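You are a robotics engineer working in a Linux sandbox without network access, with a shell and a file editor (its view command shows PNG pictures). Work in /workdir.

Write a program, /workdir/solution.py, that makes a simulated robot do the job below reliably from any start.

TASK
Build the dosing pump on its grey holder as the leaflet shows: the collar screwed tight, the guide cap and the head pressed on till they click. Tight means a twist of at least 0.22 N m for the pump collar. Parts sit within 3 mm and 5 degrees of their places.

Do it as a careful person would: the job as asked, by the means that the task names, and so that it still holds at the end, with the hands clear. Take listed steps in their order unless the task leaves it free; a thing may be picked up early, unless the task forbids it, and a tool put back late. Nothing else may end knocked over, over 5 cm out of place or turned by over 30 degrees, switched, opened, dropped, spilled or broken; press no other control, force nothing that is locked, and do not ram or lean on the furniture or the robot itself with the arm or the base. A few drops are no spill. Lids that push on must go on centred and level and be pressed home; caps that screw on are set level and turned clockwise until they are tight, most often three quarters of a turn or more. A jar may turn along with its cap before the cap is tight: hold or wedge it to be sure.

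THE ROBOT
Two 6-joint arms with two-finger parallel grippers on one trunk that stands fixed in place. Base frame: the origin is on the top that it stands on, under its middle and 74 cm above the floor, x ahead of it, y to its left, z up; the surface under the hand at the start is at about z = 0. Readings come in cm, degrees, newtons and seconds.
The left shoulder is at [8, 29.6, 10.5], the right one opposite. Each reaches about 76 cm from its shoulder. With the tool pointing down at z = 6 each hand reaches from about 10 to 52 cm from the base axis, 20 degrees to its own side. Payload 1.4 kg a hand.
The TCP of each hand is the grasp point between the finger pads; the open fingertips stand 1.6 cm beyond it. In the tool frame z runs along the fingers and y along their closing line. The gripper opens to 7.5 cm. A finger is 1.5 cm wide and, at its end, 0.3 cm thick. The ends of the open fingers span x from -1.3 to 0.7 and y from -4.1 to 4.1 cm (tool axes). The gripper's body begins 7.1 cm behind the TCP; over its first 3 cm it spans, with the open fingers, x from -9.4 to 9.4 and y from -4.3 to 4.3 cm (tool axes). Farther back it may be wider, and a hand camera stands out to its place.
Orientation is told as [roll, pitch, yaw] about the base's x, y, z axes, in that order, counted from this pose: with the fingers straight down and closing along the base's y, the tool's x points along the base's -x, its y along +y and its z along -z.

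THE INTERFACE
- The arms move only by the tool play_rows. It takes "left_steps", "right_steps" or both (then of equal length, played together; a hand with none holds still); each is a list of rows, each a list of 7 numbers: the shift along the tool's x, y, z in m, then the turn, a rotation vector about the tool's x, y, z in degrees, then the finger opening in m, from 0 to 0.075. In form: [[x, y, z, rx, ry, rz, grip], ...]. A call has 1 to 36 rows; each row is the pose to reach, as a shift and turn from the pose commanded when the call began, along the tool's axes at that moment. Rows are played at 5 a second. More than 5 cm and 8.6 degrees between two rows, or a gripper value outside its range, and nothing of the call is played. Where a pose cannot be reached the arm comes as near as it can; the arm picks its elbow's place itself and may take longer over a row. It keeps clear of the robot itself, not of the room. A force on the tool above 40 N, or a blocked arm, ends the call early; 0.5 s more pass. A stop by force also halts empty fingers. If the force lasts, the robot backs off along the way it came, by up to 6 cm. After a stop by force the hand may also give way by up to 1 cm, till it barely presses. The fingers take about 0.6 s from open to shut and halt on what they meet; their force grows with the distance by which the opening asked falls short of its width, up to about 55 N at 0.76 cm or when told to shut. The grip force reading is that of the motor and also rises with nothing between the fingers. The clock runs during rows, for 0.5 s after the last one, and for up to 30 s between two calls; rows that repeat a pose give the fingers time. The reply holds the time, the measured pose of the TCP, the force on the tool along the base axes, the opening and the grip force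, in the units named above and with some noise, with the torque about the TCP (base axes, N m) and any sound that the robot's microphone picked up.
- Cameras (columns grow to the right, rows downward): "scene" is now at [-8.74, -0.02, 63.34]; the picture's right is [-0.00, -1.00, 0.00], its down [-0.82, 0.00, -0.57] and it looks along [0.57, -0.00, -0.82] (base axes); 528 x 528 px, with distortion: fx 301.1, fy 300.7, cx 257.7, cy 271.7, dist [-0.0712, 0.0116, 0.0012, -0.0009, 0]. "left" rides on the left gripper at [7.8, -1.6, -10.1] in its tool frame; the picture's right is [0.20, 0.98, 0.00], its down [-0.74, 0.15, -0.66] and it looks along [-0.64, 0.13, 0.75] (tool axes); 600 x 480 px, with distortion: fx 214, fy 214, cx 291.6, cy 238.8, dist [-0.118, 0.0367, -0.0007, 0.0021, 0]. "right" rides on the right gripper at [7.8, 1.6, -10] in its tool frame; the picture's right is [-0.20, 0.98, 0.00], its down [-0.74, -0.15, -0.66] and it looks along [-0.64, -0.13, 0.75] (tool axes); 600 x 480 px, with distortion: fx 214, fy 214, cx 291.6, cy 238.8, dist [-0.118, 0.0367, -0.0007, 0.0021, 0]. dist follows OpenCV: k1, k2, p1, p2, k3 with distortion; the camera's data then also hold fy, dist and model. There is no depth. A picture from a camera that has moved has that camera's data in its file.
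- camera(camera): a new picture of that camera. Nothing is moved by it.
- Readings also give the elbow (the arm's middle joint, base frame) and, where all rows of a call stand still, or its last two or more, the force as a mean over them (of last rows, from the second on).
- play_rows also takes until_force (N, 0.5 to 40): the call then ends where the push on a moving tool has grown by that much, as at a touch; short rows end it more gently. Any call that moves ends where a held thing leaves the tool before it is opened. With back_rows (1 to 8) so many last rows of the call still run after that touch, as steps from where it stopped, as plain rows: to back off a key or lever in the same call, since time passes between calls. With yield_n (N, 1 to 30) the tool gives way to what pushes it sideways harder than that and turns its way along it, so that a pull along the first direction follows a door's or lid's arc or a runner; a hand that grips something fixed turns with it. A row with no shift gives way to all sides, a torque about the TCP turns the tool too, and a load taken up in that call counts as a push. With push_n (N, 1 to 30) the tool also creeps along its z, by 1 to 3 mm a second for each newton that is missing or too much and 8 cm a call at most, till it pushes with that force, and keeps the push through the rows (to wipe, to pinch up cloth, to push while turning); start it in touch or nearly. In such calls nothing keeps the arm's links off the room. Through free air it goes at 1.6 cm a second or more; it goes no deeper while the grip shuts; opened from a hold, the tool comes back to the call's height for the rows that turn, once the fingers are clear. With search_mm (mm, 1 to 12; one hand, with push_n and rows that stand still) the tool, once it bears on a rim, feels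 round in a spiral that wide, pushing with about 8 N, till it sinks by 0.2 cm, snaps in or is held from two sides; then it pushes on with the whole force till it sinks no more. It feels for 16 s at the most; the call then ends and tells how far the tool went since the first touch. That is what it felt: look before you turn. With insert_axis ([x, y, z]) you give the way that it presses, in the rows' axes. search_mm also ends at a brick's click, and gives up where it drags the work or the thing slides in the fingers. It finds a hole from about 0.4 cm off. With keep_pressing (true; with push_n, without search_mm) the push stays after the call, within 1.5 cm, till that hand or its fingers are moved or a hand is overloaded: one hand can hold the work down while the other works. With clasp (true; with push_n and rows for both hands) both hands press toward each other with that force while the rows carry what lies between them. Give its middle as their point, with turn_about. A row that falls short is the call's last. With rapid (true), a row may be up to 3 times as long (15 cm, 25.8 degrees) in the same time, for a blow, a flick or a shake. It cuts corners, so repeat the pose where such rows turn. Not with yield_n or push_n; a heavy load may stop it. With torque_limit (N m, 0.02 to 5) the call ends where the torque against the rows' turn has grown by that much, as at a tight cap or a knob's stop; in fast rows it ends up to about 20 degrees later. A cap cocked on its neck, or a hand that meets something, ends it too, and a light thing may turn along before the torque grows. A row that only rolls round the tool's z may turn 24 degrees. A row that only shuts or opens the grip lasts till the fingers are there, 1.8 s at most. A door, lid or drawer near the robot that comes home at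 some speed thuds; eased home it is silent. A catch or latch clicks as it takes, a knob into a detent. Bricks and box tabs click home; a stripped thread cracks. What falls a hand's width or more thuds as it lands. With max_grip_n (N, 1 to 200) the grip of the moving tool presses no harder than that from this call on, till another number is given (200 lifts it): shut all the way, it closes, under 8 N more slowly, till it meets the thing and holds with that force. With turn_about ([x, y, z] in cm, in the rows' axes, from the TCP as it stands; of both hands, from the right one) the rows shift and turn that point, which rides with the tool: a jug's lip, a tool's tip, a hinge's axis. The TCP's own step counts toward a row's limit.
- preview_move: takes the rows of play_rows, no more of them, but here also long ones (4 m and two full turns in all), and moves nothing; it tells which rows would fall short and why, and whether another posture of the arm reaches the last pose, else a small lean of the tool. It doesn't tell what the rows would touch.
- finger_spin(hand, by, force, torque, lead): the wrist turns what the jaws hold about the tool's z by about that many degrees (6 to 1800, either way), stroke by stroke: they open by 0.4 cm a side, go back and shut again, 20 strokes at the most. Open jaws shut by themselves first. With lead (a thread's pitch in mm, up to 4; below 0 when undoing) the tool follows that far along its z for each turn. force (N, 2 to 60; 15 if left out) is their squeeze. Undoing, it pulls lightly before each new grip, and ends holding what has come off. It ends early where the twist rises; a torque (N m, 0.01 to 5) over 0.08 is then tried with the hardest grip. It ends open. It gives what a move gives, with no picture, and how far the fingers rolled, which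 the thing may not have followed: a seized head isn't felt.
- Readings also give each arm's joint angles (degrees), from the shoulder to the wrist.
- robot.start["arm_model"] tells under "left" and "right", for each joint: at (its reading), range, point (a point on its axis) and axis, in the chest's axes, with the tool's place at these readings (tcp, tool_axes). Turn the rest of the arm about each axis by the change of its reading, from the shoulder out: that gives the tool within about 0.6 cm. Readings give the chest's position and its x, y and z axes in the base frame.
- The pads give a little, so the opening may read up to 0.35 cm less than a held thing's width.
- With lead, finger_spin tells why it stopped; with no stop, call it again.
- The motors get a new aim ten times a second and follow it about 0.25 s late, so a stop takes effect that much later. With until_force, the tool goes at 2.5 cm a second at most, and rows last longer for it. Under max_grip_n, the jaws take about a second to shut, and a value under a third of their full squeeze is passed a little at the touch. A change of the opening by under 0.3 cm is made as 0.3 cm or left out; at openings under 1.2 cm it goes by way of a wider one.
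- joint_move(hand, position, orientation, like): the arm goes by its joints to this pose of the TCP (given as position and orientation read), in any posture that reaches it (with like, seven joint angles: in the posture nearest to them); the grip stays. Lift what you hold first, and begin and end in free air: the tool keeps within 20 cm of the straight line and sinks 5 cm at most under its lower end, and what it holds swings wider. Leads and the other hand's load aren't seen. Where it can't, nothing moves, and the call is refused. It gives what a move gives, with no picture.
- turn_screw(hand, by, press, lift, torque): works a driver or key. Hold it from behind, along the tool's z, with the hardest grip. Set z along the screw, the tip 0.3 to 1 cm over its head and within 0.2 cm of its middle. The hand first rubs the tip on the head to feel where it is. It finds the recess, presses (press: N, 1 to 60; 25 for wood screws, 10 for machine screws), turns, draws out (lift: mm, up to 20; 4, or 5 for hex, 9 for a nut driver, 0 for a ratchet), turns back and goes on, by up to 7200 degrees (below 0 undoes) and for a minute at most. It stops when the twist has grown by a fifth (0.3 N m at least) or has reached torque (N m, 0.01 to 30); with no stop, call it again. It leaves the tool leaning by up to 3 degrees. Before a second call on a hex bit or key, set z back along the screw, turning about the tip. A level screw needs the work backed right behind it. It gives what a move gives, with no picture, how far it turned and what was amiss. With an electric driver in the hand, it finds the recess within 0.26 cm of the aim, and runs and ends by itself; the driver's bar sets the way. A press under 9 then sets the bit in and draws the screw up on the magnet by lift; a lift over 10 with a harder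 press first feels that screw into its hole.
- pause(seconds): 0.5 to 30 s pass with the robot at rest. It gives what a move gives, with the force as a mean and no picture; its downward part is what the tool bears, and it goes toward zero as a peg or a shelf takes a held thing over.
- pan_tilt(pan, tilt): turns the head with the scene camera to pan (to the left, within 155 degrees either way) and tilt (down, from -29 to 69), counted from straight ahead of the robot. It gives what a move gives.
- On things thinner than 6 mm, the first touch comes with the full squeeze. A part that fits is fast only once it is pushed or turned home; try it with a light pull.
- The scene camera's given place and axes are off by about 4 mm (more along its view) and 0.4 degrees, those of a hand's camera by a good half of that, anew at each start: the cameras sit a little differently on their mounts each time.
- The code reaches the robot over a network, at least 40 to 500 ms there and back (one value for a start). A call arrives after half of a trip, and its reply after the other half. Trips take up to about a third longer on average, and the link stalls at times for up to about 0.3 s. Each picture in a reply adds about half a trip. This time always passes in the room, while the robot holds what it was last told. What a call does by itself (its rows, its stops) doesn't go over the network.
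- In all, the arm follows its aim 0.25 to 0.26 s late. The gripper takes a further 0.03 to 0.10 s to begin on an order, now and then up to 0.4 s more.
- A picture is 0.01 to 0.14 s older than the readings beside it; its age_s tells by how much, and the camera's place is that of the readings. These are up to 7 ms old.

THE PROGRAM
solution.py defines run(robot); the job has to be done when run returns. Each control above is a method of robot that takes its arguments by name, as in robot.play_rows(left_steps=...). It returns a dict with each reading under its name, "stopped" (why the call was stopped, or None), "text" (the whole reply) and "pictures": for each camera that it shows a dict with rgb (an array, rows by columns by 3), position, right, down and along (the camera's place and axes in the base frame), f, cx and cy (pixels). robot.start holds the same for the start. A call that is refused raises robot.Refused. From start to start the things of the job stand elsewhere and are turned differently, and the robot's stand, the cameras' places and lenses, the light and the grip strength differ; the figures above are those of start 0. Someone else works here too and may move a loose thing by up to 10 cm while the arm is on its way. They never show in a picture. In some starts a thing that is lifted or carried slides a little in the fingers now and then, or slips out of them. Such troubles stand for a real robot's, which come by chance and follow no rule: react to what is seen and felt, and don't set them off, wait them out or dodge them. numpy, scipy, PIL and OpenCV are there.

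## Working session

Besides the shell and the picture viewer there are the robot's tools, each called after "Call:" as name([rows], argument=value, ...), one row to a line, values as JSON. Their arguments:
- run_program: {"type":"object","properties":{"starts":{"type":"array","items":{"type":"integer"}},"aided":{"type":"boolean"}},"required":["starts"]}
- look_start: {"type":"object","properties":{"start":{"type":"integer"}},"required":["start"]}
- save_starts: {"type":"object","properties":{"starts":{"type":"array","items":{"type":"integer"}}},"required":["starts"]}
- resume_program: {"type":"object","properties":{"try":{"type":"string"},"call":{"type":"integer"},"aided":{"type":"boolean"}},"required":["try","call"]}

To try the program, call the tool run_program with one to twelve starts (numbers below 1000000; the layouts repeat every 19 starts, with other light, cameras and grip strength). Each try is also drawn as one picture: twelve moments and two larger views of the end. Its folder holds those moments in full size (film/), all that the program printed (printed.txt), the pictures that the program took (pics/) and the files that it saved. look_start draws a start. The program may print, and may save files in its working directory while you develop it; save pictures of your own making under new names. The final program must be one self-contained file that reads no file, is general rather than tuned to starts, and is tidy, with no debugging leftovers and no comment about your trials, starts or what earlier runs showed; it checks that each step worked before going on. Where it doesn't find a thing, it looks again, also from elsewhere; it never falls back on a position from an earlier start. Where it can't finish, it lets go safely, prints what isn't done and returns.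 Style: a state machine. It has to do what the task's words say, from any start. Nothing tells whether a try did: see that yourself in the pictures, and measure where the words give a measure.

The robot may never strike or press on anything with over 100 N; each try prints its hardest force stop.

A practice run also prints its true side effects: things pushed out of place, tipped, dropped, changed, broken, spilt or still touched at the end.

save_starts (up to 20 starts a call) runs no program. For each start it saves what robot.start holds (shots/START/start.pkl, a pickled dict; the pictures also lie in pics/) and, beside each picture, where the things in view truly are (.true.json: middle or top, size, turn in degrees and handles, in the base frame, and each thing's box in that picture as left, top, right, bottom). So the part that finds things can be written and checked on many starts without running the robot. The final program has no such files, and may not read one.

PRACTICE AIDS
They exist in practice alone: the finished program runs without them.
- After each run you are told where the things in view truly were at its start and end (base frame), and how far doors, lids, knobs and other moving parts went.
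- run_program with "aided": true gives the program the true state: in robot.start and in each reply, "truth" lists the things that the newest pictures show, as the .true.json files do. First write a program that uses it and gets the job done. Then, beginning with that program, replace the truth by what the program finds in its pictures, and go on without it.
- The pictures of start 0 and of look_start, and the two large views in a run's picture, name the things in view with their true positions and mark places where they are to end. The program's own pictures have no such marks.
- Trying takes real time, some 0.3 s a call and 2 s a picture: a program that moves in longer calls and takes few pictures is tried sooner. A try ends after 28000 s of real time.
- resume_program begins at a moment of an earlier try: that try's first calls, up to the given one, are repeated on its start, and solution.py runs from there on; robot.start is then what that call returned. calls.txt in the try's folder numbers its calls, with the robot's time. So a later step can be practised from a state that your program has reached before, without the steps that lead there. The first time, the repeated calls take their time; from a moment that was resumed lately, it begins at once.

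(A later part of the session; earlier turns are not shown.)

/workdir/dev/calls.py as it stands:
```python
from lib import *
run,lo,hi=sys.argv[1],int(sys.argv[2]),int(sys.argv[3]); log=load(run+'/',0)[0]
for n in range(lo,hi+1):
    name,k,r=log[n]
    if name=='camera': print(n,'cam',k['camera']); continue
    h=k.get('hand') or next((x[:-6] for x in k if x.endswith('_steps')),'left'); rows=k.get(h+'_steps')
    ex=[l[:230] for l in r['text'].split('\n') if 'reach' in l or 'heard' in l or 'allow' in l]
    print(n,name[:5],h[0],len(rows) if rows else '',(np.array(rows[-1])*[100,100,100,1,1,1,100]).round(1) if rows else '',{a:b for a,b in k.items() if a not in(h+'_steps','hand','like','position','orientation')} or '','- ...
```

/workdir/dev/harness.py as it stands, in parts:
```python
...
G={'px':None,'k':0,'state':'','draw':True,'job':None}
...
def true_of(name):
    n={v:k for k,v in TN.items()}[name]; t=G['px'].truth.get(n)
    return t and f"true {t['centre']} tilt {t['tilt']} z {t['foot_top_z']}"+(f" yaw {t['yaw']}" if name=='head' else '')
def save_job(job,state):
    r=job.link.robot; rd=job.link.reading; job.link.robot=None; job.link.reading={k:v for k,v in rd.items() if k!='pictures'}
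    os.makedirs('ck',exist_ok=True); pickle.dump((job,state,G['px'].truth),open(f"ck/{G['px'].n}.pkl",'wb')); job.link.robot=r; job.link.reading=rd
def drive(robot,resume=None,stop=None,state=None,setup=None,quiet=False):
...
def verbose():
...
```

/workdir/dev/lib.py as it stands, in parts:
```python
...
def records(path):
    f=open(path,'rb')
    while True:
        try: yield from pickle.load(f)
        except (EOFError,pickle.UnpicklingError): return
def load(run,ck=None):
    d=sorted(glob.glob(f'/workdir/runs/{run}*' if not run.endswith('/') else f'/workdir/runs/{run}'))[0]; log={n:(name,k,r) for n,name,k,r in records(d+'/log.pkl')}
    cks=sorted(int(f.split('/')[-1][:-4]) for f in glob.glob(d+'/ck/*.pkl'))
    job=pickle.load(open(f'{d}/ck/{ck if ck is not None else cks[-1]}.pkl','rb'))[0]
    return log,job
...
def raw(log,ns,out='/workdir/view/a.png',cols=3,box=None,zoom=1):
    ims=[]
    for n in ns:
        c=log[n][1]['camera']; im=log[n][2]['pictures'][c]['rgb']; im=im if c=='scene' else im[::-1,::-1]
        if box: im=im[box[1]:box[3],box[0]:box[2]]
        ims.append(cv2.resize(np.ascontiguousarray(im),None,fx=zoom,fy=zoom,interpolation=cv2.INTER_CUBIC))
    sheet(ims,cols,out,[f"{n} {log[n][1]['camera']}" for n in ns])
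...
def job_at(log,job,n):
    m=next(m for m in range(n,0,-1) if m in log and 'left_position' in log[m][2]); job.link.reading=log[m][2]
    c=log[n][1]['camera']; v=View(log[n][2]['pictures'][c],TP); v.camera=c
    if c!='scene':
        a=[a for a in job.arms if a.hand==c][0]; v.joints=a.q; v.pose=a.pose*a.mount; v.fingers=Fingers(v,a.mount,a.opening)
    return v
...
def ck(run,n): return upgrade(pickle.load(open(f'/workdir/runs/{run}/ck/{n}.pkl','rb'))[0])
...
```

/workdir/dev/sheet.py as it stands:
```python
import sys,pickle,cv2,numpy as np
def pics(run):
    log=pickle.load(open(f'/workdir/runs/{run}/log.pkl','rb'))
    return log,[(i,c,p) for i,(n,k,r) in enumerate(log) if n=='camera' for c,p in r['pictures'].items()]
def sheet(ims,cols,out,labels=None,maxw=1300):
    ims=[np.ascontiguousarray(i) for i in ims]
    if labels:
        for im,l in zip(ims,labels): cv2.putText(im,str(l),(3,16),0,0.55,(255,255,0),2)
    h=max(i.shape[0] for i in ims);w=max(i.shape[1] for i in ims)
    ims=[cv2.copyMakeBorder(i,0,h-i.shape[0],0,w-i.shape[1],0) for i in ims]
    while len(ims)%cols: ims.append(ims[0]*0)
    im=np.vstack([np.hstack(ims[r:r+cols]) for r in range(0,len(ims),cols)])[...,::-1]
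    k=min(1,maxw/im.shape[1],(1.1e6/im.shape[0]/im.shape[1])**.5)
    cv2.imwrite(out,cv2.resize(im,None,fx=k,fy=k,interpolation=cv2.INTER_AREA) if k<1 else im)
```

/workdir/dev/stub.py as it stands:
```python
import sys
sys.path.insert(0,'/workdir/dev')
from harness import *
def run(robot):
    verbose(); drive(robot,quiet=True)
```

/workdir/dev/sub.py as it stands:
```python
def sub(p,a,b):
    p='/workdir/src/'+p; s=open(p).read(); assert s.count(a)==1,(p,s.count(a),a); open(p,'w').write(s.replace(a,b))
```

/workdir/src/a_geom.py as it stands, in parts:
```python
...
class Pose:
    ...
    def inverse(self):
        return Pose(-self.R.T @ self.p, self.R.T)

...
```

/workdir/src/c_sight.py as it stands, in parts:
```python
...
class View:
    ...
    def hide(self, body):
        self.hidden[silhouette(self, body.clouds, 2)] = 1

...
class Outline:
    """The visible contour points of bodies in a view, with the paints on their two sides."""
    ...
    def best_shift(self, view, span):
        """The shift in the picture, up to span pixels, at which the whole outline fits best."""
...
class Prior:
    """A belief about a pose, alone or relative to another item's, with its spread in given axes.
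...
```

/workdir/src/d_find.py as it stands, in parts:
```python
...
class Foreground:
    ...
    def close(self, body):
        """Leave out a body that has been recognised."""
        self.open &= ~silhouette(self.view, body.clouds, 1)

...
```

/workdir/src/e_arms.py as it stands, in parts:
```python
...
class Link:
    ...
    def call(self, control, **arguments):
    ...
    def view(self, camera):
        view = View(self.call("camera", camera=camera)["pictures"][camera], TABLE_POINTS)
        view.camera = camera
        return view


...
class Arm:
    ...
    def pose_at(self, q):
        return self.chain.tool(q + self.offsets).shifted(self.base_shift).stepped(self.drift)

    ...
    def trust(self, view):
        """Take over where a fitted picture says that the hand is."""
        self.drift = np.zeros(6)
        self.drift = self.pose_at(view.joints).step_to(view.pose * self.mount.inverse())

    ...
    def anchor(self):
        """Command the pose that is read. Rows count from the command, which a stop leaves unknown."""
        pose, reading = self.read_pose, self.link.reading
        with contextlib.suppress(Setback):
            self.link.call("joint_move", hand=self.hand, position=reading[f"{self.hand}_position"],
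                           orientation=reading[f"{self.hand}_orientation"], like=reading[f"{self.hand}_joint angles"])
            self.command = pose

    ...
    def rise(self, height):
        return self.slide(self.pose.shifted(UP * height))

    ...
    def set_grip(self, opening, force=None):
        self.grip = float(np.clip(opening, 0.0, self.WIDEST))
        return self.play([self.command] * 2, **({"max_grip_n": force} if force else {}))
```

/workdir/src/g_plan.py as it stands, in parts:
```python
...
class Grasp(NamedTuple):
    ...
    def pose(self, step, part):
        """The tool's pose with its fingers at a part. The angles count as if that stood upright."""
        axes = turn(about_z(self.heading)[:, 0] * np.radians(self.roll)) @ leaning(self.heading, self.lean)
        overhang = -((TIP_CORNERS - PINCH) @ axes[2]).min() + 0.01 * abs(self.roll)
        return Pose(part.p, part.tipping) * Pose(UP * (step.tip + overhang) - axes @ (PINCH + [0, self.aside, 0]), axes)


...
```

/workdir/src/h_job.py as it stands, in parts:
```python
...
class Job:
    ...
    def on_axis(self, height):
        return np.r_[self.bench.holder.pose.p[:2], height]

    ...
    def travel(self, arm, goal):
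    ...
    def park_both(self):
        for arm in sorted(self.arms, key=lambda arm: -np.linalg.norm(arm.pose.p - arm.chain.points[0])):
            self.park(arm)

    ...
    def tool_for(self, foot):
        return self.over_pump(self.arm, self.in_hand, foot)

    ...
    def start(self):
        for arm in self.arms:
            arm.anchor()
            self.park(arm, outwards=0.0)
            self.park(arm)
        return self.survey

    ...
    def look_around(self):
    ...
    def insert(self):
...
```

View /workdir/view/a.png

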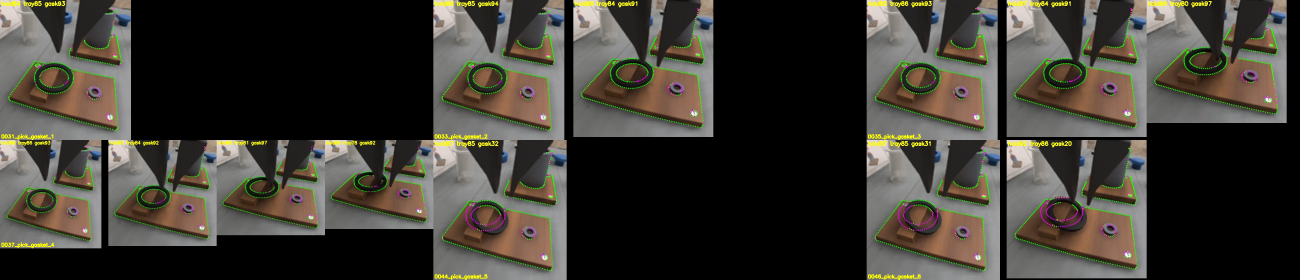

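```bash
cd /workdir/dev; python - <<'E'
from lib import *
import inspect, lib
print(inspect.getsource(lib.records)); print(inspect.getsource(lib.raw)); print(inspect.getsource(lib.sheet)); print(inspect.getsource(lib.load)); print(inspect.getsource(lib.replay)); print(inspect.getsource(lib.job_at))
E
python calls.py 035_start51 34 41 | cut -c1-260
```

```text
def records(path):
    f=open(path,'rb')
    while True:
        try: yield from pickle.load(f)
        except (EOFError,pickle.UnpicklingError): return

def raw(log,ns,out='/workdir/view/a.png',cols=3,box=None,zoom=1):
    ims=[]
    for n in ns:
        c=log[n][1]['camera']; im=log[n][2]['pictures'][c]['rgb']; im=im if c=='scene' else im[::-1,::-1]
        if box: im=im[box[1]:box[3],box[0]:box[2]]
        ims.append(cv2.resize(np.ascontiguousarray(im),None,fx=zoom,fy=zoom,interpolation=cv2.INTER_CUBIC))
    sheet(ims,cols,out,[f"{n} {log[n][1]['camera']}" for n in ns])

def sheet(ims,cols,out,labels=None,maxw=1300):
    ims=[np.ascontiguousarray(i) for i in ims]
    if labels:
        for im,l in zip(ims,labels): cv2.putText(im,str(l),(3,16),0,0.55,(255,255,0),2)
    h=max(i.shape[0] for i in ims);w=max(i.shape[1] for i in ims)
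    ims=[cv2.copyMakeBorder(i,0,h-i.shape[0],0,w-i.shape[1],0) for i in ims]
    while len(ims)%cols: ims.append(ims[0]*0)
    im=np.vstack([np.hstack(ims[r:r+cols]) for r in range(0,len(ims),cols)])[...,::-1]
    k=min(1,maxw/im.shape[1],(1.1e6/im.shape[0]/im.shape[1])**.5)
    cv2.imwrite(out,cv2.resize(im,None,fx=k,fy=k,interpolation=cv2.INTER_AREA) if k<1 else im)

def load(run,ck=None):
    d=sorted(glob.glob(f'/workdir/runs/{run}*' if not run.endswith('/') else f'/workdir/runs/{run}'))[0]; log={n:(name,k,r) for n,name,k,r in records(d+'/log.pkl')}
    cks=sorted(int(f.split('/')[-1][:-4]) for f in glob.glob(d+'/ck/*.pkl'))
    job=pickle.load(open(f'{d}/ck/{ck if ck is not None else cks[-1]}.pkl','rb'))[0]
    return log,job

def replay(run,n,log=None): return upgrade(_replay(run,n,log))

def job_at(log,job,n):
    m=next(m for m in range(n,0,-1) if m in log and 'left_position' in log[m][2]); job.link.reading=log[m][2]
    c=log[n][1]['camera']; v=View(log[n][2]['pictures'][c],TP); v.camera=c
    if c!='scene':
        a=[a for a in job.arms if a.hand==c][0]; v.joints=a.q; v.pose=a.pose*a.mount; v.fingers=Fingers(v,a.mount,a.opening)
    return v

34 play_ l 5 [ 0.8  0.2  1.  -0.3 -0.2 -0.4  1.4]  -> [35.59, 12.24, 3.91] [-0.2, -23.5, -87.4] q [ 27.2  12.7 109.9  45.5  69.6 -58.1] o 1.37 F [-0.4, 0.3, 2.6]  left joints allow a turn about the tool's z of: [60.0, -190.0]
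35 cam left
36 play_ l 4 [ 0.4  0.1  0.6  0.1 -0.1 -0.2  1.4]  -> [35.67, 12.19, 3.21] [-0.5, -23.6, -87.3] q [ 27.1  13.5 110.4  44.2  69.4 -58.1] o 1.37 F [0.3, -0.7, 1.4]  left joints allow a turn about the tool's z of: [60.0, -190.0]
37 cam left
38 play_ l 2 [0. 0. 0. 0. 0. 0. 0.] {'max_grip_n': 12} -> [35.72, 12.15, 3.21] [-0.3, -23.9, -87.3] q [ 27.   13.3 110.7  43.7  69.3 -58. ] o 0.0 F [-0.2, -1.0, 2.7]  left joints allow a turn about the tool's z of: [60.0, -190.0]
39 play_ l 2 [0.  0.  0.  0.  0.  0.  1.4]  -> [35.71, 12.09, 3.13] [-0.4, -24.1, -87.2] q [ 27.   13.5 110.7  43.7  69.1 -58.1] o 1.41 F [-0.9, -0.1, 1.2]  left joints allow a turn about the tool's z of: [60.0, -190.0]
40 play_ l 6 [-2.3  0.4 -4.4 -2.2 -1.1  1.2  1.4]  -> [35.77, 12.06, 6.26] [-0.1, -24.2, -87.4] q [ 27.   11.4 106.   50.2  69.  -58.1] o 1.41 F [-0.6, 0.1, -2.7]  left joints allow a turn about the tool's z of: [60.0, -180.0]
41 play_ l 22 [ 12.9 -10.8 -25.9 -47.9  -5.  -92.    1.4]  -> [24.27, 33.88, 24.67] [-1.8, -31.1, 16.0] q [-12.7 -29.4  99.4  78.9  89.9   2.9] o 1.41 F [0.8, -1.0, -1.6]  left joints allow a turn about the tool's z of: [140.0, -130.0]
```

```bash
cd /workdir/dev; cat lib.py | head -60
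```

```text
import glob,sys,pickle,json
sys.path.insert(0,'/workdir/dev')
for _f in sorted(glob.glob('/workdir/src/*.py')): exec(compile(open(_f).read(),_f,'exec'))
from sheet import sheet,pics
np.set_printoptions(precision=2,suppress=True,linewidth=200)
TP=np.array([(x,y,0.) for x in np.arange(10,50,1.5) for y in np.arange(-32,30,1.5)])
TN={'gasket':'gasket','pump barrel':'barrel','valve ball':'ball','ball cage':'cage','pump spring':'spring','piston':'piston','pump collar':'collar','guide cap':'cap','pump head':'head'}
def true_bodies(things):
    B={}
    for t in things:
        if t['name'] in TN:
            n=TN[t['name']]; p=np.array(t['centre'],float); p[2]=t['foot_top_z'][0] if n!='ball' else p[2]-.8
            R=about_z(t['yaw']) if n=='head' else np.eye(3)
            if n=='head': p-=R[:,0]*2.5
            B[n]=Body(n,Pose(p,R))
    return B
def overlay(view,bodies,zoom=3,box=None,span=2,pad=15):
    o=Outline(view,bodies); im=np.clip(view.colour*150,0,255).astype(np.uint8)
    if not len(o.uv): return im
    off,w=o.measure(view,span)
    if box is None: box=np.r_[np.maximum(o.uv.min(0)-pad,0),np.minimum(o.uv.max(0)+pad,view.size)].astype(int)
    if zoom>20: zoom=zoom/max(box[2]-box[0],box[3]-box[1])
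    im=cv2.resize(im[box[1]:box[3],box[0]:box[2]],None,fx=zoom,fy=zoom,interpolation=cv2.INTER_CUBIC)
    for uv,n,d,k in zip(o.uv,o.normal,off,w):
        a=(uv-box[:2]+.5)*zoom-.5; b=(uv+n*d-box[:2]+.5)*zoom-.5
        cv2.circle(im,tuple((a*8).astype(int)),10,(0,255,0) if k>.12 and abs(d)<1 else (255,0,255),-1,cv2.LINE_AA,3)
        if k>.12: cv2.line(im,tuple((a*8).astype(int)),tuple((b*8).astype(int)),(255,255,0),1,cv2.LINE_AA,3)
    return im[::-1,::-1] if view.f[0]<260 else im
def dims(views,bodies,span=2.5,acc=None,show=True):
    acc={} if acc is None else acc
    for v in views:
        o=Outline(v,bodies,1.5)
        if not len(o.uv): continue
        off,w=o.measure(v,span)
        for k in np.flatnonzero(w>.2):
            b=bodies[o.owner[k]]; s=b.solids[o.solid[k]]; F=b.pose*s.frame; L=F.to_local(o.points[k])
            if isinstance(s,Lathe):
                r=np.hypot(*L[:2]); on=np.abs(s.a-[r,L[2]]).max(1)<1e-6
                key=(b.name,int(o.solid[k]),'circ' if on.any() else 'side',round(r,2),round(L[2],2) if on.any() else -1)
                D=np.array([[L[0]/r,L[1]/r,0],[0,0,1]])@F.R.T
            elif isinstance(s,Hull): continue
            elif 0:
                e=[0 if abs(L[a]-s.ends[0,a])<1e-6 else 1 if abs(L[a]-s.ends[1,a])<1e-6 else -1 for a in range(3)]
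                a=0 if e[0]>=0 else 1
                if e[2]<0: continue
                key=(b.name,int(o.solid[k]),'xy'[a],round(abs(L[a]),2),round(L[2],2)); D=np.array([np.eye(3)[a]*np.sign(L[a]),[0,0,1]])@F.R.T
            else:
                key=(b.name,0,'ball',s.radius,-1); D=np.array([unit(L),[0,0,0]])@F.R.T
            J=(v.project(o.points[k]+1e-3*D)-o.uv[k])@o.normal[k]*1e3
            acc.setdefault(key,[]).append((J[0],J[1],off[k],w[k]))
    if show:
        for key in sorted(acc):
            A=np.array(acc[key])
            if len(A)<12: continue
            x=np.zeros(2)
            for _ in range(5):
                ww=A[:,3]/(1+((A[:,2]-A[:,:2]@x)/.5)**2); H=(A[:,:2].T*ww)@A[:,:2]+np.eye(2)*30
                x=np.linalg.solve(H,(A[:,:2].T*ww)@A[:,2])
            print(*key,len(A),'dr,dz',x,'sd',np.sqrt(np.diag(np.linalg.inv(H))))
    return acc
```

```bash
cd /workdir/dev; python - <<'E'
from lib import *
log,job=load('035_start51/')
raw(log,[35,37,44],cols=3,box=(170,130,430,400),zoom=2)
for n in (33,35,37,38,39,40,44):
    for t in log[n][2].get('truth') or []:
        if t['name'] in('gasket',): print(n,t['centre'],t['tilt'],t['foot_top_z'])
print([ (t['name'],t['centre'],t.get('yaw')) for t in log[7][2]['truth'] if 'tray' in t['name'] or 'holder' in t['name']], job.bench.tray.pose.p, job.bench.holder.pose.p)
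E
```

```text
33 [37.9, 12.2, 1.9] 0 [1.7, 2.1]
35 [37.9, 12.2, 1.9] 0 [1.7, 2.1]
37 [37.9, 12.2, 1.9] 0 [1.7, 2.1]
38 [37.7, 12.2, 1.9] 22 [0.7, 3.1]
39 [37.7, 12.2, 1.9] 22 [0.7, 3.1]
40 [37.7, 12.2, 1.9] 22 [0.7, 3.1]
44 [37.7, 12.2, 1.9] 22 [0.7, 3.1]
[] [35.47 13.42  0.  ] [32.43  0.95  0.  ]
```

View /workdir/view/a.png

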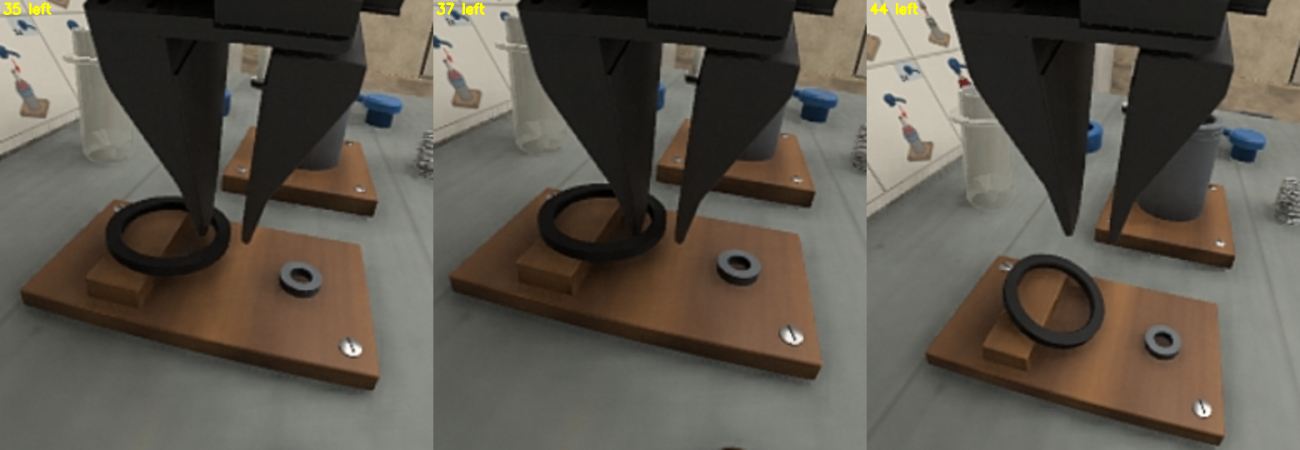

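```bash
cd /workdir/dev; ls ../runs | tr '\n' ' '; du -sh ../runs; df -h /workdir | tail -1; grep -n "^==\|^[a-z]" ../runs/025_start21/out.txt | sed -n 8,40p | cut -c1-150; sed -n 60,200p lib.py | grep -n "^def " 
```

```text
020_start4 022_start0 022_start1 022_start10 022_start13 022_start14 022_start15 022_start16 022_start17 022_start18 022_start3 022_start6 022_start7 023_start0 023_start1 023_start13 024_start1 025_start20 025_start21 025_start22 025_start24 025_start25 026_start20 026_start21 026_start22 026_start26 026_start27 026_start28 027_start23 027_start29 027_start30 027_start31 027_start33 027_start34 027_start35 027_start36 027_start37 027_start41 027_start45 027_start46 028_start22 028_start29 028_start31 028_start33 028_start34 028_start36 028_start41 028_start45 029_start45 030_start45 031_start22 031_start31 031_start38 031_start39 031_start41 031_start45 031_start48 031_start50 032_start52 032_start53 032_start60 033_start40 033_start42 033_start43 033_start47 033_start52 033_start53 033_start60 034_start49 034_start54 034_start55 034_start56 034_start57 034_start61 034_start79 035_start44 035_start51 035_start55 035_start58 035_start62 035_start63 035_start64 035_start65 17G	../runs
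/dev/vda        252G   19G   63G  23% /
29:== 41 t=83.6 cpu=22 align_gasket
45:== 61 t=103.2 cpu=26 insert_gasket
48:== 64 t=106.3 cpu=27 let_go_gasket
51:== 66 t=110.8 cpu=27 check_gasket
53:== 68 t=110.8 cpu=27 done_gasket
54:== 68 t=110.8 cpu=27 find_barrel
56:== 71 t=119.2 cpu=30 approach_barrel
58:== 72 t=126.2 cpu=30 pick_barrel
68:== 81 t=137.0 cpu=31 carry_barrel
69:== 83 t=144.0 cpu=32 align_barrel
90:align (barrel): it has slipped out
91:== 108 t=171.8 cpu=36 recover_barrel
93:== 109 t=173.2 cpu=36 find_barrel
95:== 112 t=180.7 cpu=40 look_around_barrel
97:look_around (barrel): it is nowhere to be seen
98:== 131 t=215.6 cpu=49 recover_barrel
100:== 132 t=221.6 cpu=49 find_barrel
102:== 133 t=221.6 cpu=52 look_around_barrel
104:look_around (barrel): it is nowhere to be seen
105:== 152 t=256.6 cpu=60 recover_barrel
107:== 153 t=262.7 cpu=60 find_barrel
109:== 154 t=262.7 cpu=63 look_around_barrel
111:look_around (barrel): it is nowhere to be seen
112:== 173 t=297.1 cpu=72 recover_barrel
114:== 174 t=302.9 cpu=72 find_barrel
116:== 175 t=302.9 cpu=74 look_around_barrel
118:look_around (barrel): it is nowhere to be seen
119:== 194 t=337.6 cpu=83 recover_barrel
121:== 195 t=343.4 cpu=83 find_barrel
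123:== 196 t=343.4 cpu=85 look_around_barrel
125:look_around (barrel): it is nowhere to be seen
126:== 215 t=377.7 cpu=94 recover_barrel
128:== 216 t=384.0 cpu=94 find_barrel
2:def tool_of(log,i,c):
6:def records(path):
11:def load(run,ck=None):
16:def view_at(log,job,n):
22:def raw(log,ns,out='/workdir/view/a.png',cols=3,box=None,zoom=1):
29:def truth_of_start(s):
34:def job_at(log,job,n):
40:def draw_bodies(v,bodies,posts=()):
61:def replay(run,n,log=None):
65:def states(run,pat):
69:def upgrade(job):
74:def replay(run,n,log=None): return upgrade(_replay(run,n,log))
76:def upgrade(job):
81:def ck(run,n): return upgrade(pickle.load(open(f'/workdir/runs/{run}/ck/{n}.pkl','rb'))[0])
82:def true_at(job,run,name):
```

```bash
cd /workdir/dev; sed -n 75,150p lib.py; sed -n 69,92p ../runs/025_start21/out.txt | cut -c1-200; python - <<'E'
from lib import *
log={n:(name,k,r) for n,name,k,r in records('/workdir/runs/025_start21/log.pkl')}
ns=[n for n in range(112,132) if log[n][1-1]=='camera']
print(ns,[t for t in log[ns[0]][2]['truth'] if 'barrel' in t['name']])
raw(log,ns[:9],cols=3)
E
```

```text
def view_at(log,job,n):
    name,k,r=log[n]; c=k['camera']; v=View(r['pictures'][c],TP)
    if c!='scene':
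        a=[a for a in job.arms if a.hand==c][0]; rd=next((log[m][2] for m in range(n,0,-1) if m in log and c+'_opening' in log[m][2]),job.link.reading); v.joints=a.chain.solve(Pose(rd[c+'_position'],tool_axes(*rd[c+'_orientation']))); v.pose=a.pose_at(v.joints)*a.mount
        o=next((log[m][2][c+'_opening'] for m in range(n,0,-1) if m in log and c+'_opening' in log[m][2]),7.5); v.fingers=Fingers(v,a.mount,o)
    return v
def raw(log,ns,out='/workdir/view/a.png',cols=3,box=None,zoom=1):
    ims=[]
    for n in ns:
        c=log[n][1]['camera']; im=log[n][2]['pictures'][c]['rgb']; im=im if c=='scene' else im[::-1,::-1]
        if box: im=im[box[1]:box[3],box[0]:box[2]]
        ims.append(cv2.resize(np.ascontiguousarray(im),None,fx=zoom,fy=zoom,interpolation=cv2.INTER_CUBIC))
    sheet(ims,cols,out,[f"{n} {log[n][1]['camera']}" for n in ns])
def truth_of_start(s):
    th={}
    for c in ['scene','left','right']:
        for t in json.load(open(f'/workdir/shots/{s%19}/pics/000_{c}.true.json'))['things']: th.setdefault(t['name'],t)
    return th
def job_at(log,job,n):
    m=next(m for m in range(n,0,-1) if m in log and 'left_position' in log[m][2]); job.link.reading=log[m][2]
    c=log[n][1]['camera']; v=View(log[n][2]['pictures'][c],TP); v.camera=c
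    if c!='scene':
        a=[a for a in job.arms if a.hand==c][0]; v.joints=a.q; v.pose=a.pose*a.mount; v.fingers=Fingers(v,a.mount,a.opening)
    return v
def draw_bodies(v,bodies,posts=()):
    im=np.clip(v.colour*150,0,255).astype(np.uint8)
    for b in bodies:
        for c in b.clouds[:3]:
            uv=v.project(c); uv=uv[uv[:,0]>-9e3].astype(np.int32)
            if len(uv): cv2.polylines(im,[cv2.convexHull(uv)],True,(255,255,0),1)
    for p in posts:
        a=np.linspace(0,6.28,20); c=np.array([p.frame.p+[p.radius*np.cos(t),p.radius*np.sin(t),z] for t in a for z in(0,p.top)])
        uv=v.project(c); uv=uv[uv[:,0]>-9e3].astype(np.int32)
        if len(uv): cv2.polylines(im,[cv2.convexHull(uv)],True,(255,0,255),1)
    return im
class Replay:
    class Refused(Exception): pass
    def __init__(s,log,n): s.log,s.n=log,n
    def __getattr__(s,name):
        def f(**k):
            while True:
                s.n+=1; nm,kk,r=s.log[s.n]
                if nm==name and kk.get('camera')==k.get('camera'): return r
                if 'left_position' in r: s.job.link.reading=r
        return f
def replay(run,n,log=None):
    log=log or load(run+'/',0)[0]
    job,state,truth=pickle.load(open(f'/workdir/runs/{run}/ck/{n}.pkl','rb')); job.link.robot=Replay(log,n); job.link.robot.job=job
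    return job
def states(run,pat):
    import re
    return [(int(n),s) for n,s in re.findall(r'== (\d+) t=\S+ cpu=\S+ ('+pat+r')\n',open(f'/workdir/runs/{run}/out.txt').read())]
_replay=replay
def upgrade(job):
    for a in job.arms:
        if not hasattr(a,'learnt'): a.learnt=np.zeros(6)
    if not hasattr(job,'brought'): job.brought=False
    return job
def replay(run,n,log=None): return upgrade(_replay(run,n,log))
_upgrade=upgrade
def upgrade(job):
    b=job.bench
    for body in b.fixed+list(b.loose.values())+([job.held] if job.held else []): body.solids=SHAPES[body.name]
    if job.grasp is not None and len(job.grasp)<len(Grasp._fields): job.grasp=Grasp(*job.grasp)
    return _upgrade(job)
def ck(run,n): return upgrade(pickle.load(open(f'/workdir/runs/{run}/ck/{n}.pkl','rb'))[0])
def true_at(job,run,name):
    h=job.bench.holder.pose.p; return true_bodies(truth_of_start(int(run[9:])).values())[name].pose.p+h-np.array([28 if h[0]<30.5 else 33,-5 if h[1]<-2.5 else 0,0])
== 83 t=144.0 cpu=32 align_barrel
  held [-0.37  0.06 10.55] tilt 3.6 yaw -11 sup [0.66 0.74] in [3.32 0.01 8.87] o 3.46 F [3.6, -2.8, 2.3] true [32.9, 0.1, 14.6] tilt 3 z [10.2, 19.0]
     slide err [0.26 0.29 0.28]
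  held [ 0.12 -0.09  9.81] tilt 3.0 yaw -11 sup [0.78 0.85] in [3.28 0.02 9.1 ] o 3.46 F [3.5, -2.7, 2.9] true [33.2, 0.1, 14.0] tilt 3 z [9.7, 18.3]
     slide err [0.12 0.17 0.11]
  held [-0.15 -0.16  8.98] tilt 2.5 yaw -11 sup [0.75 0.74] in [3.28 0.02 9.11] o 3.46 F [-0.5, 0.2, 1.3] true [33.0, -0.1, 13.2] tilt 2 z [8.8, 17.5]
     nudge err [0.16 0.14]
     nudge err [-0.67 -0.24]
     nudge err [-0.01  0.08]
     nudge err [-0.07 -0.03]
  held [-0.24 -0.17  9.17] tilt 7.8 yaw -11 sup [0.82 0.78] in [3.29 0.03 9.11] o 3.46 F [-2.9, 1.9, -2.4] true [33.2, 0.2, 13.3] tilt 8 z [8.8, 17.9]
     nudge err [0.12 0.1 ]
     nudge err [-0.22 -0.28]
     nudge err [0.01 0.26]
     nudge err [-0.23 -0.14]
  held [-0.22 -0.15  9.74] tilt 13.6 yaw -11 sup [0.77 0.78] in [3.29 0.03 9.11] o 3.46 F [-3.6, 1.5, -2.0] true [33.5, 0.5, 13.9] tilt 14 z [9.1, 18.6]
     nudge err [0.12 0.1 ]
     nudge err [-0.02 -0.13]
     nudge err [0.   0.28]
   [107 play_rows] stopped in row 3 (left hand): the held thing left the tool; the commanded pose is now the measured one ['stopped in row 3 (left hand): the held thing left the tool; the commanded po
     nudge err [ 0.   -0.46]
align (barrel): it has slipped out
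== 108 t=171.8 cpu=36 recover_barrel
  grip (5.720000000000001,) 5.73 0.0
[112, 113, 115, 117, 119, 121, 124, 126, 128, 130] [{'name': 'pump barrel', 'centre': [33.2, -0.7, 11.3], 'size': [4.9, 4.9, 8.4], 'yaw': 52.0, 'tilt': 16, 'foot_top_z': [6.4, 16.3]}]
```

View /workdir/view/a.png

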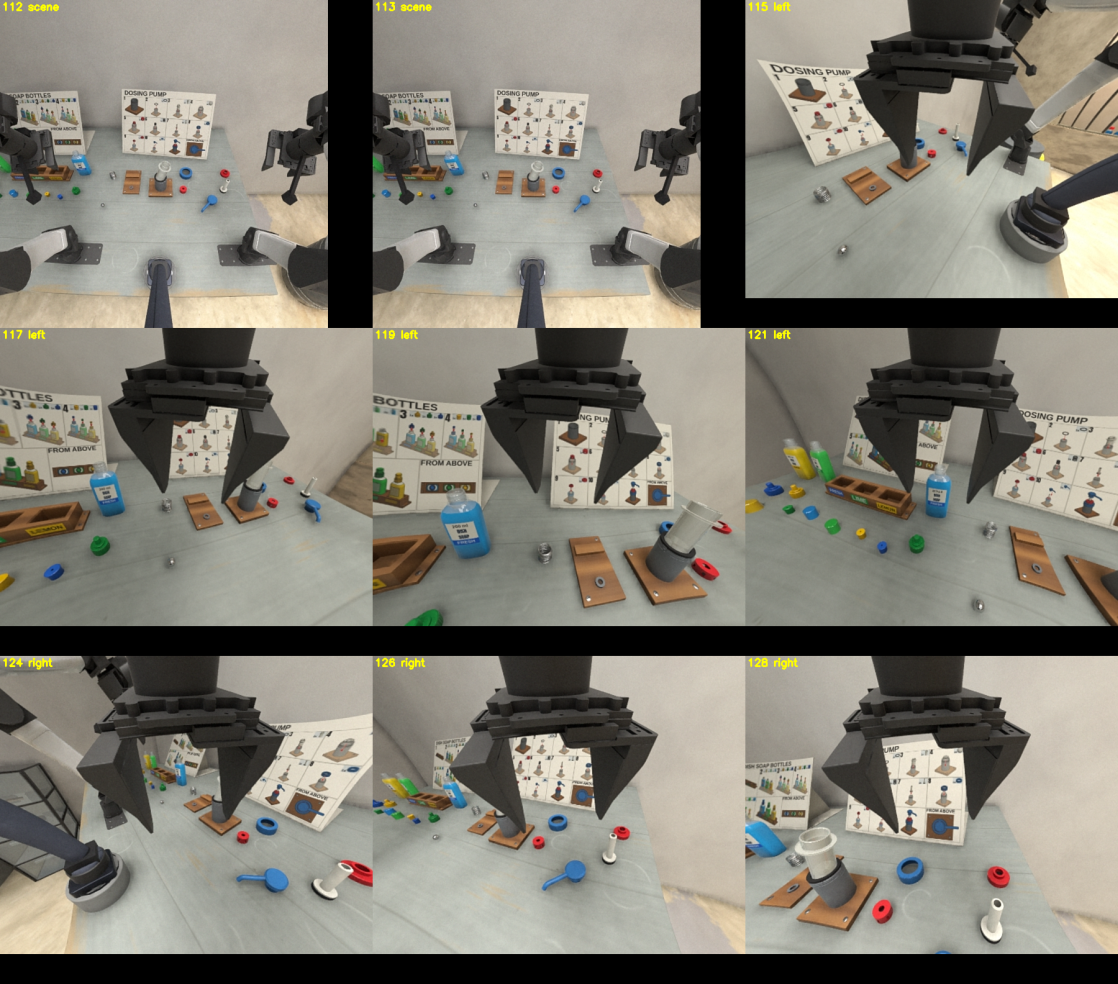

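```bash
cd /workdir/runs; grep -l "left the tool\|slipped out\|thud" */out.txt; for r in 028_start34 031_start22; do echo $r; grep -n -B6 -A8 "left the tool" $r/out.txt | cut -c1-190 | head -22; done; cat 032_start53/printed.txt; grep -n -i "left the tool\|thud" 032_start53/calls.txt | cut -c1-200
```

```text
023_start13/out.txt
025_start21/out.txt
028_start34/out.txt
028_start45/out.txt
031_start22/out.txt
028_start34
309-  part [21.59 10.49  0.01] sup 0.91 toolerr [-0.07  0.01  0.73] None
310-     slide err [ 0.04 -0.05  0.03]
311-  part [21.56 10.49  0.02] sup 0.87 toolerr [ 0.03 -0.07  0.02] None
312-  grip (0, 25) 5.62 25.1
313-     slide err [ 0.05  0.09 -0.13]
314-== 328 t=614.9 cpu=83 carry_collar
315:   [329 play_rows] stopped in row 7 (left hand): the held thing left the tool; the commanded pose is now the measured one ['heard: thud', 'stopped in row 7 (left hand): the held thing le
316-     anchor left
317:collar: the left arm was stopped: stopped in row 7 (left hand): the held thing left the tool; the commanded pose is now the measured one
318-== 330 t=619.7 cpu=83 recover_collar
319-  grip (7.5,) 7.5 0.0
320-     slide err [ 0.03  0.   -0.04]
321-== 332 t=623.6 cpu=83 check_collar
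322-  built collar [ 0.21 -0.04 16.09] tilt 2.4 yaw -90.1 0.04 None
323-collar: it is not on the pump
324-== 336 t=630.1 cpu=89 find_collar
325-  scan 1 cap(17,-16) head(33,-12) coll(22,8)
031_start22
422-  part [ 29.72 -19.43   0.  ] sup 0.91 toolerr [0.01 0.16 2.1 ] true [28.7, -17.0, 1.5] tilt 0 z [0.0, 2.9] yaw 113.0
423-     slide err [ 0.06 -0.01  0.02]
424-  part [ 29.72 -19.43   0.  ] sup 0.84 toolerr [ 0.09 -0.02  0.73] true [28.7, -17.0, 1.5] tilt 0 z [0.0, 2.9] yaw 113.0
425-     slide err [0.04 0.09 0.04]
426-  part [ 29.71 -19.43   0.  ] sup 0.81 toolerr [ 0.12 -0.02  0.02] true [28.7, -17.0, 1.5] tilt 0 z [0.0, 2.9] yaw 113.0
427-  grip (0, 40) 3.84 32.6
428:   [460 play_rows] stopped in row 6 (right hand): the held thing left the tool; the commanded pose is now the measured one ['stopped in row 6 (right hand): the held thing left the tool; 
429-     anchor right
430-     slide err [ 0.   -0.03 -0.05]
431-== 461 t=799.8 cpu=181 carry_head
432-head: it has slipped out
433-== 461 t=799.8 cpu=181 recover_head
434-  grip (6.16,) 6.21 0.1
435-     slide err [ 0.04 -0.   -0.17]
436-== 463 t=802.9 cpu=181 find_head
spring: the right arm was stopped: stopped in row 11 (right hand): the held thing left the tool; the commanded pose is now the measured one
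spring: it is not in the barrel
```

```bash
cd /workdir/dev; cat > scatter.py <<'E'
"""practice only: drops each part on the way to the pump, to see how parts land and to practise finding them"""
from harness import *
def scatter(robot,names=None,seed=0):
    rng=np.random.default_rng(seed)
    job=drive(robot,stop=lambda j,n:n=='find',quiet=True); px=G['px']; px.log=open('log.pkl','ab'); out=sys.stdout; sys.stdout=open('out.txt','a',buffering=1); res=[]
    for step in STEPS:
        if names and step.part not in names: continue
        job.todo=[step]+[s for s in STEPS if s is not step]; job.setbacks=0; job.grasp=None; st=job.find
        try:
            for _ in range(8):
                st=st()
                if st.__name__=='carry': break
            else: continue
            a=job.arm; call=job.link.call; k=int(rng.integers(3,10))
            def cut(control,**kw):
                if control=='play_rows':
                    rows=kw[a.hand+'_steps'][:k+2]
                    for r in rows[k:]: r[6]=job.grasp.opening/100
                    kw[a.hand+'_steps']=rows
                return call(control,**kw)
            job.link.call=cut
            try: job.travel(a,job.tool_for(job.on_axis(step.over+2.5)))
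            except Setback as e: print(e)
            del job.link.call; a.command=a.read_pose; a.anchor(); z=(a.pose*job.in_hand).p; job.held=None; a.set_grip(7.5); a.rise(3); job.park_both(); job.link.view('scene')
            res.append(f'{step.part} k{k} from {z} {true_of(step.part)}')
        except Setback as e: res.append(f'{step.part} {e}'); job.held=None
    job.todo=list(STEPS); job.setbacks=0; job.grasp=None; job.brought=False; job.park_both(); save_job(job,'find'); res.append(f'ck {px.n}')
    try: job.look_around()
    except Setback: pass
    px.log.close(); sys.stdout=out; print(*res,sep='\n')
E
cat > ../solution.py <<'E'
import sys
sys.path.insert(0,'/workdir/dev')
from scatter import *
def run(robot):
    verbose(); scatter(robot,seed=int(abs(robot.start['left_position'][0])*100))
E
```

```text
(no output)
```

Call:
run_program(starts=[66,67,68], aided=true)

```text
start 66: the program ran to its end; ended at 412 s after 200 calls; force stops 0; side effects: none; picture: runs/036_start66/film.png
truly, at the start (base frame, cm): gasket middle [38.7, 12.5, 1.9], turned -90.0 degrees; pump barrel middle [21.6, 13.2, 4.2], turned -176.0 degrees; valve ball middle [44.1, -5.4, 0.8], turned 142.0 degrees; ball cage middle [43.0, 4.5, 0.9], turned -42.0 degrees; pump spring middle [40.3, -29.9, 1.5], turned -4.0 degrees; piston middle [40.3, -22.3, 3.8], turned -175.0 degrees; pump collar middle [24.1, -16.9, 1.1], turned -51.0 degrees; guide cap middle [21.4, -2.4, 1.0], turned -19.0 degrees; pump head middle [37.9, -6.7, 1.5], turned 66.0 degrees; green screw cap middle [30.5, 36.0, 1.8], turned -90.0 degrees; blue dish soap bottle middle [41.0, 35.0, 6.9], turned -83.0 degrees; blue nozzle middle [27.5, 42.0, 0.9], turned -90.0 degrees; yellow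 nozzle middle [28.5, 48.0, 0.9], turned -90.0 degrees; green dust cover middle [27.5, 55.0, 1.3], turned -90.0 degrees; leaflet middle [62.7, 5.8, 13.3], turned -89.0 degrees; leaflet middle [61.9, 59.0, 13.3], turned -90.0 degrees
truly, at the end (base frame, cm): gasket middle [39.0, 11.8, 1.9], turned -89.0 degrees; pump barrel middle [33.2, -14.9, 2.2], turned -161.0 degrees; valve ball middle [52.4, 0.9, 0.8], turned 66.0 degrees; ball cage middle [43.9, 4.7, 0.9], turned -41.0 degrees; pump spring middle [40.5, -29.8, 1.5], turned -5.0 degrees; piston middle [49.5, 2.7, 1.2], turned -177.0 degrees; pump collar middle [20.4, -15.5, 1.1], turned -107.0 degrees; guide cap middle [32.7, -0.3, 8.2], turned -100.0 degrees; pump head middle [33.8, -5.7, 2.2], turned 45.0 degrees; green screw cap middle [30.5, 36.0, 1.8], turned -90.0 degrees; blue nozzle middle [27.5, 42.0, 0.9], turned -90.0 degrees; blue dish soap bottle middle [41.0, 35.0, 6.9], turned -83.0 degrees; yellow nozzle middle [28.5, 48.0, 0.9], turned -90.0 degrees; green dust cover middle [27.5, 55.0, 1.3], turned -90.0 degrees
END
find_gasket
gasket k4 from [36.24  6.26 10.59] true [39.0, 11.8, 1.9] tilt 0 z [1.7, 2.1]
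barrel k9 from [32.62 -0.15 10.66] true [28.8, -16.0, 2.2] tilt 84 z [-1.6, 6.0]
ball k4 from [32.51 -0.1  12.79] true [52.3, 0.8, 0.8] tilt 112 z [-0.4, 2.1]
cage k4 from [36.23  1.14 11.58] true [43.7, 4.2, 0.9] tilt 0 z [0.0, 1.8]
spring k5 from [ 40.47 -24.23  12.36] true [40.5, -29.8, 1.5] tilt 0 z [0.0, 3.0]
piston k7 from [33.5  -1.3  12.08] true [49.5, 2.7, 1.2] tilt 97 z [-1.4, 3.7]
collar k3 from [ 27.62 -10.66  11.36] true [20.4, -15.5, 1.1] tilt 180 z [0.0, 2.1]
cap k9 from [32.61 -0.14 18.16] true [32.7, -0.3, 8.2] tilt 180 z [7.2, 9.2]
head k7 from [36.12 -9.39  4.25] true [33.8, -5.7, 2.2] tilt 169 z [-0.1, 4.5] yaw 45.0
ck 181

start 67: the program ran to its end; ended at 351 s after 173 calls; force stops 0; side effects: dp cage on the floor; picture: runs/036_start67/film.png
truly, at the start (base frame, cm): gasket middle [38.0, 13.2, 1.9], turned -85.0 degrees; pump barrel middle [47.0, 7.6, 4.2], turned 153.0 degrees; valve ball middle [47.0, 27.9, 0.8], turned -73.0 degrees; ball cage middle [35.2, 24.2, 0.9], turned 60.0 degrees; pump spring middle [17.6, -19.2, 1.5], turned 71.0 degrees; piston middle [43.8, -4.1, 3.8], turned 133.0 degrees; pump collar middle [32.7, -13.4, 1.1], turned -142.0 degrees; guide cap middle [23.6, 5.1, 1.0], turned 174.0 degrees; pump head middle [43.7, -22.2, 1.5], turned 162.0 degrees; blue dish soap bottle middle [41.0, 35.0, 6.9], turned -83.0 degrees; green screw cap middle [30.5, 36.0, 1.8], turned -90.0 degrees; blue nozzle middle [27.5, 42.0, 0.9], turned -90.0 degrees; yellow nozzle middle [28.5, 48.0, 0.9], turned -90.0 degrees; leaflet middle [62.1, -5.6, 13.3], turned -89.0 degrees; green dust cover middle [27.5, 55.0, 1.3], turned -90.0 degrees; leaflet middle [61.9, 59.0, 13.3], turned -90.0 degrees
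truly, at the end (base frame, cm): gasket middle [49.3, 12.7, 0.2], turned -85.0 degrees; pump barrel middle [47.2, -2.6, 2.2], turned -136.0 degrees; valve ball middle [46.0, 21.0, 0.8], turned -73.0 degrees; pump spring middle [17.6, -19.2, 1.5], turned 71.0 degrees; piston middle [44.5, -17.8, 1.2], turned 91.0 degrees; pump collar middle [49.3, -10.4, 1.1], turned 32.0 degrees; guide cap middle [22.0, -3.4, 1.0], turned 180.0 degrees; pump head middle [42.6, -21.1, 1.5], turned 178.0 degrees; green screw cap middle [30.5, 36.0, 1.8], turned -90.0 degrees; blue nozzle middle [27.5, 42.0, 0.9], turned -90.0 degrees; blue dish soap bottle middle [41.0, 35.0, 6.9], turned -83.0 degrees; yellow nozzle middle [28.5, 48.0, 0.9], turned -90.0 degrees; green dust cover middle [27.5, 55.0, 1.3], turned -90.0 degrees
END
find_gasket
gasket k4 from [37.19 12.26 14.11] true [49.3, 12.7, 0.2] tilt 0 z [0.0, 0.4]
barrel k6 from [38.79  2.59 11.05] true [47.2, -2.9, 2.2] tilt 84 z [-1.6, 6.0]
ball k4 from [43.72 16.94  7.21] true [46.0, 21.0, 0.8] tilt 69 z [-0.4, 2.0]
cage k6 from [34.47  4.33 11.52] true [-297.5, -195.9, -72.5] tilt 90 z [-74.6, -70.5]
spring it is not where it was seen
piston the right hand cannot reach [41. -3. 19.]
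collar the right hand cannot reach [32.  0. 24.]
cap it is not where it was seen
head k3 from [ 44.19 -16.9    6.64] true [42.6, -21.1, 1.5] tilt 0 z [0.0, 2.9] yaw 178.0
ck 153

start 68: the program ran to its end; ended at 343 s after 198 calls; force stops 0; side effects: dp cage on the floor; picture: runs/036_start68/film.png
truly, at the start (base frame, cm): gasket middle [38.8, 7.5, 1.9], turned -94.0 degrees; pump barrel middle [23.5, 6.8, 4.2], turned -108.0 degrees; valve ball middle [45.1, -8.8, 0.8], turned 13.0 degrees; ball cage middle [33.6, 19.7, 0.9], turned -133.0 degrees; pump spring middle [47.7, 12.0, 1.5], turned -63.0 degrees; piston middle [27.3, 17.5, 3.8], turned 70.0 degrees; pump collar middle [31.2, -17.7, 1.1], turned -8.0 degrees; guide cap middle [22.5, -25.8, 1.0], turned -58.0 degrees; pump head middle [46.1, -26.1, 1.5], turned 82.0 degrees; blue dish soap bottle middle [40.9, 30.0, 6.9], turned -82.0 degrees; green screw cap middle [30.5, 31.0, 1.8], turned -90.0 degrees; blue nozzle middle [27.5, 37.0, 0.9], turned -90.0 degrees; yellow nozzle middle [28.5, 43.0, 0.9], turned -90.0 degrees; green dust cover middle [27.5, 50.0, 1.3], turned -90.0 degrees; leaflet middle [62.7, -10.1, 13.3], turned -90.0 degrees; leaflet middle [61.9, 54.0, 13.3], turned -90.0 degrees
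truly, at the end (base frame, cm): gasket middle [44.7, 10.6, 0.2], turned -110.0 degrees; pump barrel middle [29.6, 2.8, 2.2], turned -110.0 degrees; ball cage middle [46.4, -146.1, -72.5], turned 86.0 degrees; pump spring middle [40.9, 1.3, 1.5], turned -31.0 degrees; piston middle [29.6, 13.7, 3.8], turned 66.0 degrees; pump collar middle [50.1, -17.2, 1.1], turned -165.0 degrees; guide cap middle [26.3, -18.6, 1.0], turned -13.0 degrees; pump head middle [45.7, -26.2, 1.5], turned 75.0 degrees; blue nozzle middle [27.5, 37.0, 0.9], turned -90.0 degrees; green screw cap middle [30.5, 31.0, 1.8], turned -90.0 degrees; yellow nozzle middle [28.5, 43.0, 0.9], turned -90.0 degrees; blue dish soap bottle middle [40.9, 30.0, 6.9], turned -82.0 degrees; green dust cover middle [27.5, 50.0, 1.3], turned -90.0 degrees; green dish soap bottle middle [42.0, 70.0, 6.9], turned -99.0 degrees
END
find_gasket
gasket k8 from [35.39  0.24 12.24] true [44.7, 10.6, 0.2] tilt 0 z [0.0, 0.4]
barrel k5 from [27.54  2.1  10.05] true [29.6, 2.8, 2.2] tilt 84 z [-1.4, 5.7]
ball k9 from [33.01 -4.83 12.56] true [33.1, -5.2, 2.0] tilt 9 z [1.1, 2.9]
cage the left hand cannot reach [33. -4. 18.]
spring k8 from [32.83 -4.97 12.44] true [40.9, 1.3, 1.5] tilt 0 z [0.0, 3.0]
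piston k3 from [31.96  8.36  9.92] true [29.6, 13.7, 3.8] tilt 0 z [0.0, 7.6]
collar k8 from [33.17 -4.73 18.12] true [50.1, -17.2, 1.1] tilt 180 z [0.0, 2.1]
cap k9 from [ 30.66 -12.22  15.16] true [26.3, -18.6, 1.0] tilt 0 z [0.0, 2.0]
head k4 from [ 45.46 -28.25   4.22] true [45.7, -26.2, 1.5] tilt 0 z [0.0, 2.9] yaw 75.0
ck 179
```

```bash
cd /workdir/dev; cp stub.py ../solution.py; cat > /tmp/w.py <<'E'
from lib import *
import lib
log,_=load('035_start51/',0)
for ckn,ns in ((43,[44,46]),(68,[69,71,73,75])):
  for spans in ((4,3,2,2),(8,6,4,3,2,2),(12,9,6,4,3,2,2)):
    job=ck('035_start51',ckn); body=job.bench.loose['gasket']; stand=body.pose; arm=job.arm; views=[]
    for n in ns:
        view=job_at(log,job,n); view.hide(view.fingers); view.guess=view.pose; views.append(view)
        shift=Outline(view,[body]).best_shift(view,24)
        priors=[Prior(views[0],views[0].guess,(0.3,0.3,0.2),0.4)]+[Prior(b,(arm.pose_at(a.joints)*arm.mount).inverse()*arm.pose_at(b.joints)*arm.mount,0.05,0.15,parent=a) for a,b in zip(views,views[1:])]
        priors+=[Prior(body,stand,(1.5,1.5,0.3),(15,15,.1))]
        sup=fit(views,job.bench.fixed+[body],priors,spans,{(view,body):shift} if len(views)==1 else {})
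        arm.trust(view)
        print(ckn,spans[0],n,body.pose.p,round(body.pose.tilt),round(sup[view,body][0],2))
E
PYTHONPATH=. python /tmp/w.py
```

```text
Traceback (most recent call last):
  File "/tmp/w.py", line 1, in <module>
    from lib import *
  File "/workdir/dev/lib.py", line 3, in <module>
    for _f in sorted(glob.glob('/workdir/src/*.py')): exec(compile(open(_f).read(),_f,'exec'))
                                                      ~~~~^^^^^^^^^^^^^^^^^^^^^^^^^^^^^^^^^^^^
  File "/workdir/src/a_geom.py", line 10, in <module>
    import cv2
ModuleNotFoundError: No module named 'cv2'
```

```bash
cd /workdir/dev; PYTHONPATH=.:$PYTHONPATH python /tmp/w.py
```

```text
43 4 44 [37.21 13.07  1.59] 21 0.96
43 4 46 [37.21 13.1   1.63] 22 0.97
43 8 44 [37.21 13.07  1.59] 21 0.96
43 8 46 [37.2  13.1   1.63] 22 0.97
43 12 44 [37.21 13.07  1.59] 21 0.96
43 12 46 [37.21 13.1   1.63] 22 0.97
68 4 69 [37.19 13.11  1.62] 22 0.81
68 4 71 [37.21 13.11  1.62] 22 0.82
68 4 73 [37.2  13.11  1.63] 22 0.85
68 4 75 [37.2  13.11  1.63] 22 0.78
68 8 69 [37.2  13.11  1.61] 22 0.81
68 8 71 [37.21 13.11  1.61] 22 0.81
68 8 73 [37.2  13.11  1.63] 22 0.86
68 8 75 [37.19 13.11  1.63] 22 0.78
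68 12 69 [37.2  13.11  1.61] 22 0.8
68 12 71 [37.21 13.11  1.62] 22 0.81
68 12 73 [37.2  13.11  1.63] 22 0.85
68 12 75 [37.2  13.11  1.63] 22 0.78
```

```bash
cd /workdir; awk 'length>120 {print FILENAME":"FNR": "length}' src/*.py | tr '\n' ' '; cat dev/sub.py; python -m pyflakes --version; python -m pycodestyle --version; python -m pylint --version
```

```text
src/c_sight.py:191: 122 src/c_sight.py:251: 126 src/d_find.py:140: 121 src/d_find.py:158: 126 src/d_find.py:183: 125 src/e_arms.py:28: 132 src/e_arms.py:107: 122 src/e_arms.py:115: 122 src/e_arms.py:207: 122 src/f_bench.py:83: 122 src/f_bench.py:112: 122 src/f_bench.py:149: 121 src/f_bench.py:174: 122 src/g_plan.py:94: 128 src/h_job.py:127: 123 src/h_job.py:332: 132 src/h_job.py:334: 122 src/h_job.py:337: 130 src/h_job.py:427: 123 src/h_job.py:464: 140 src/h_job.py:517: 124 def sub(p,a,b):
    p='/workdir/src/'+p; s=open(p).read(); assert s.count(a)==1,(p,s.count(a),a); open(p,'w').write(s.replace(a,b))
python3.13: No module named pyflakes
python3.13: No module named pycodestyle
python3.13: No module named pylint
```

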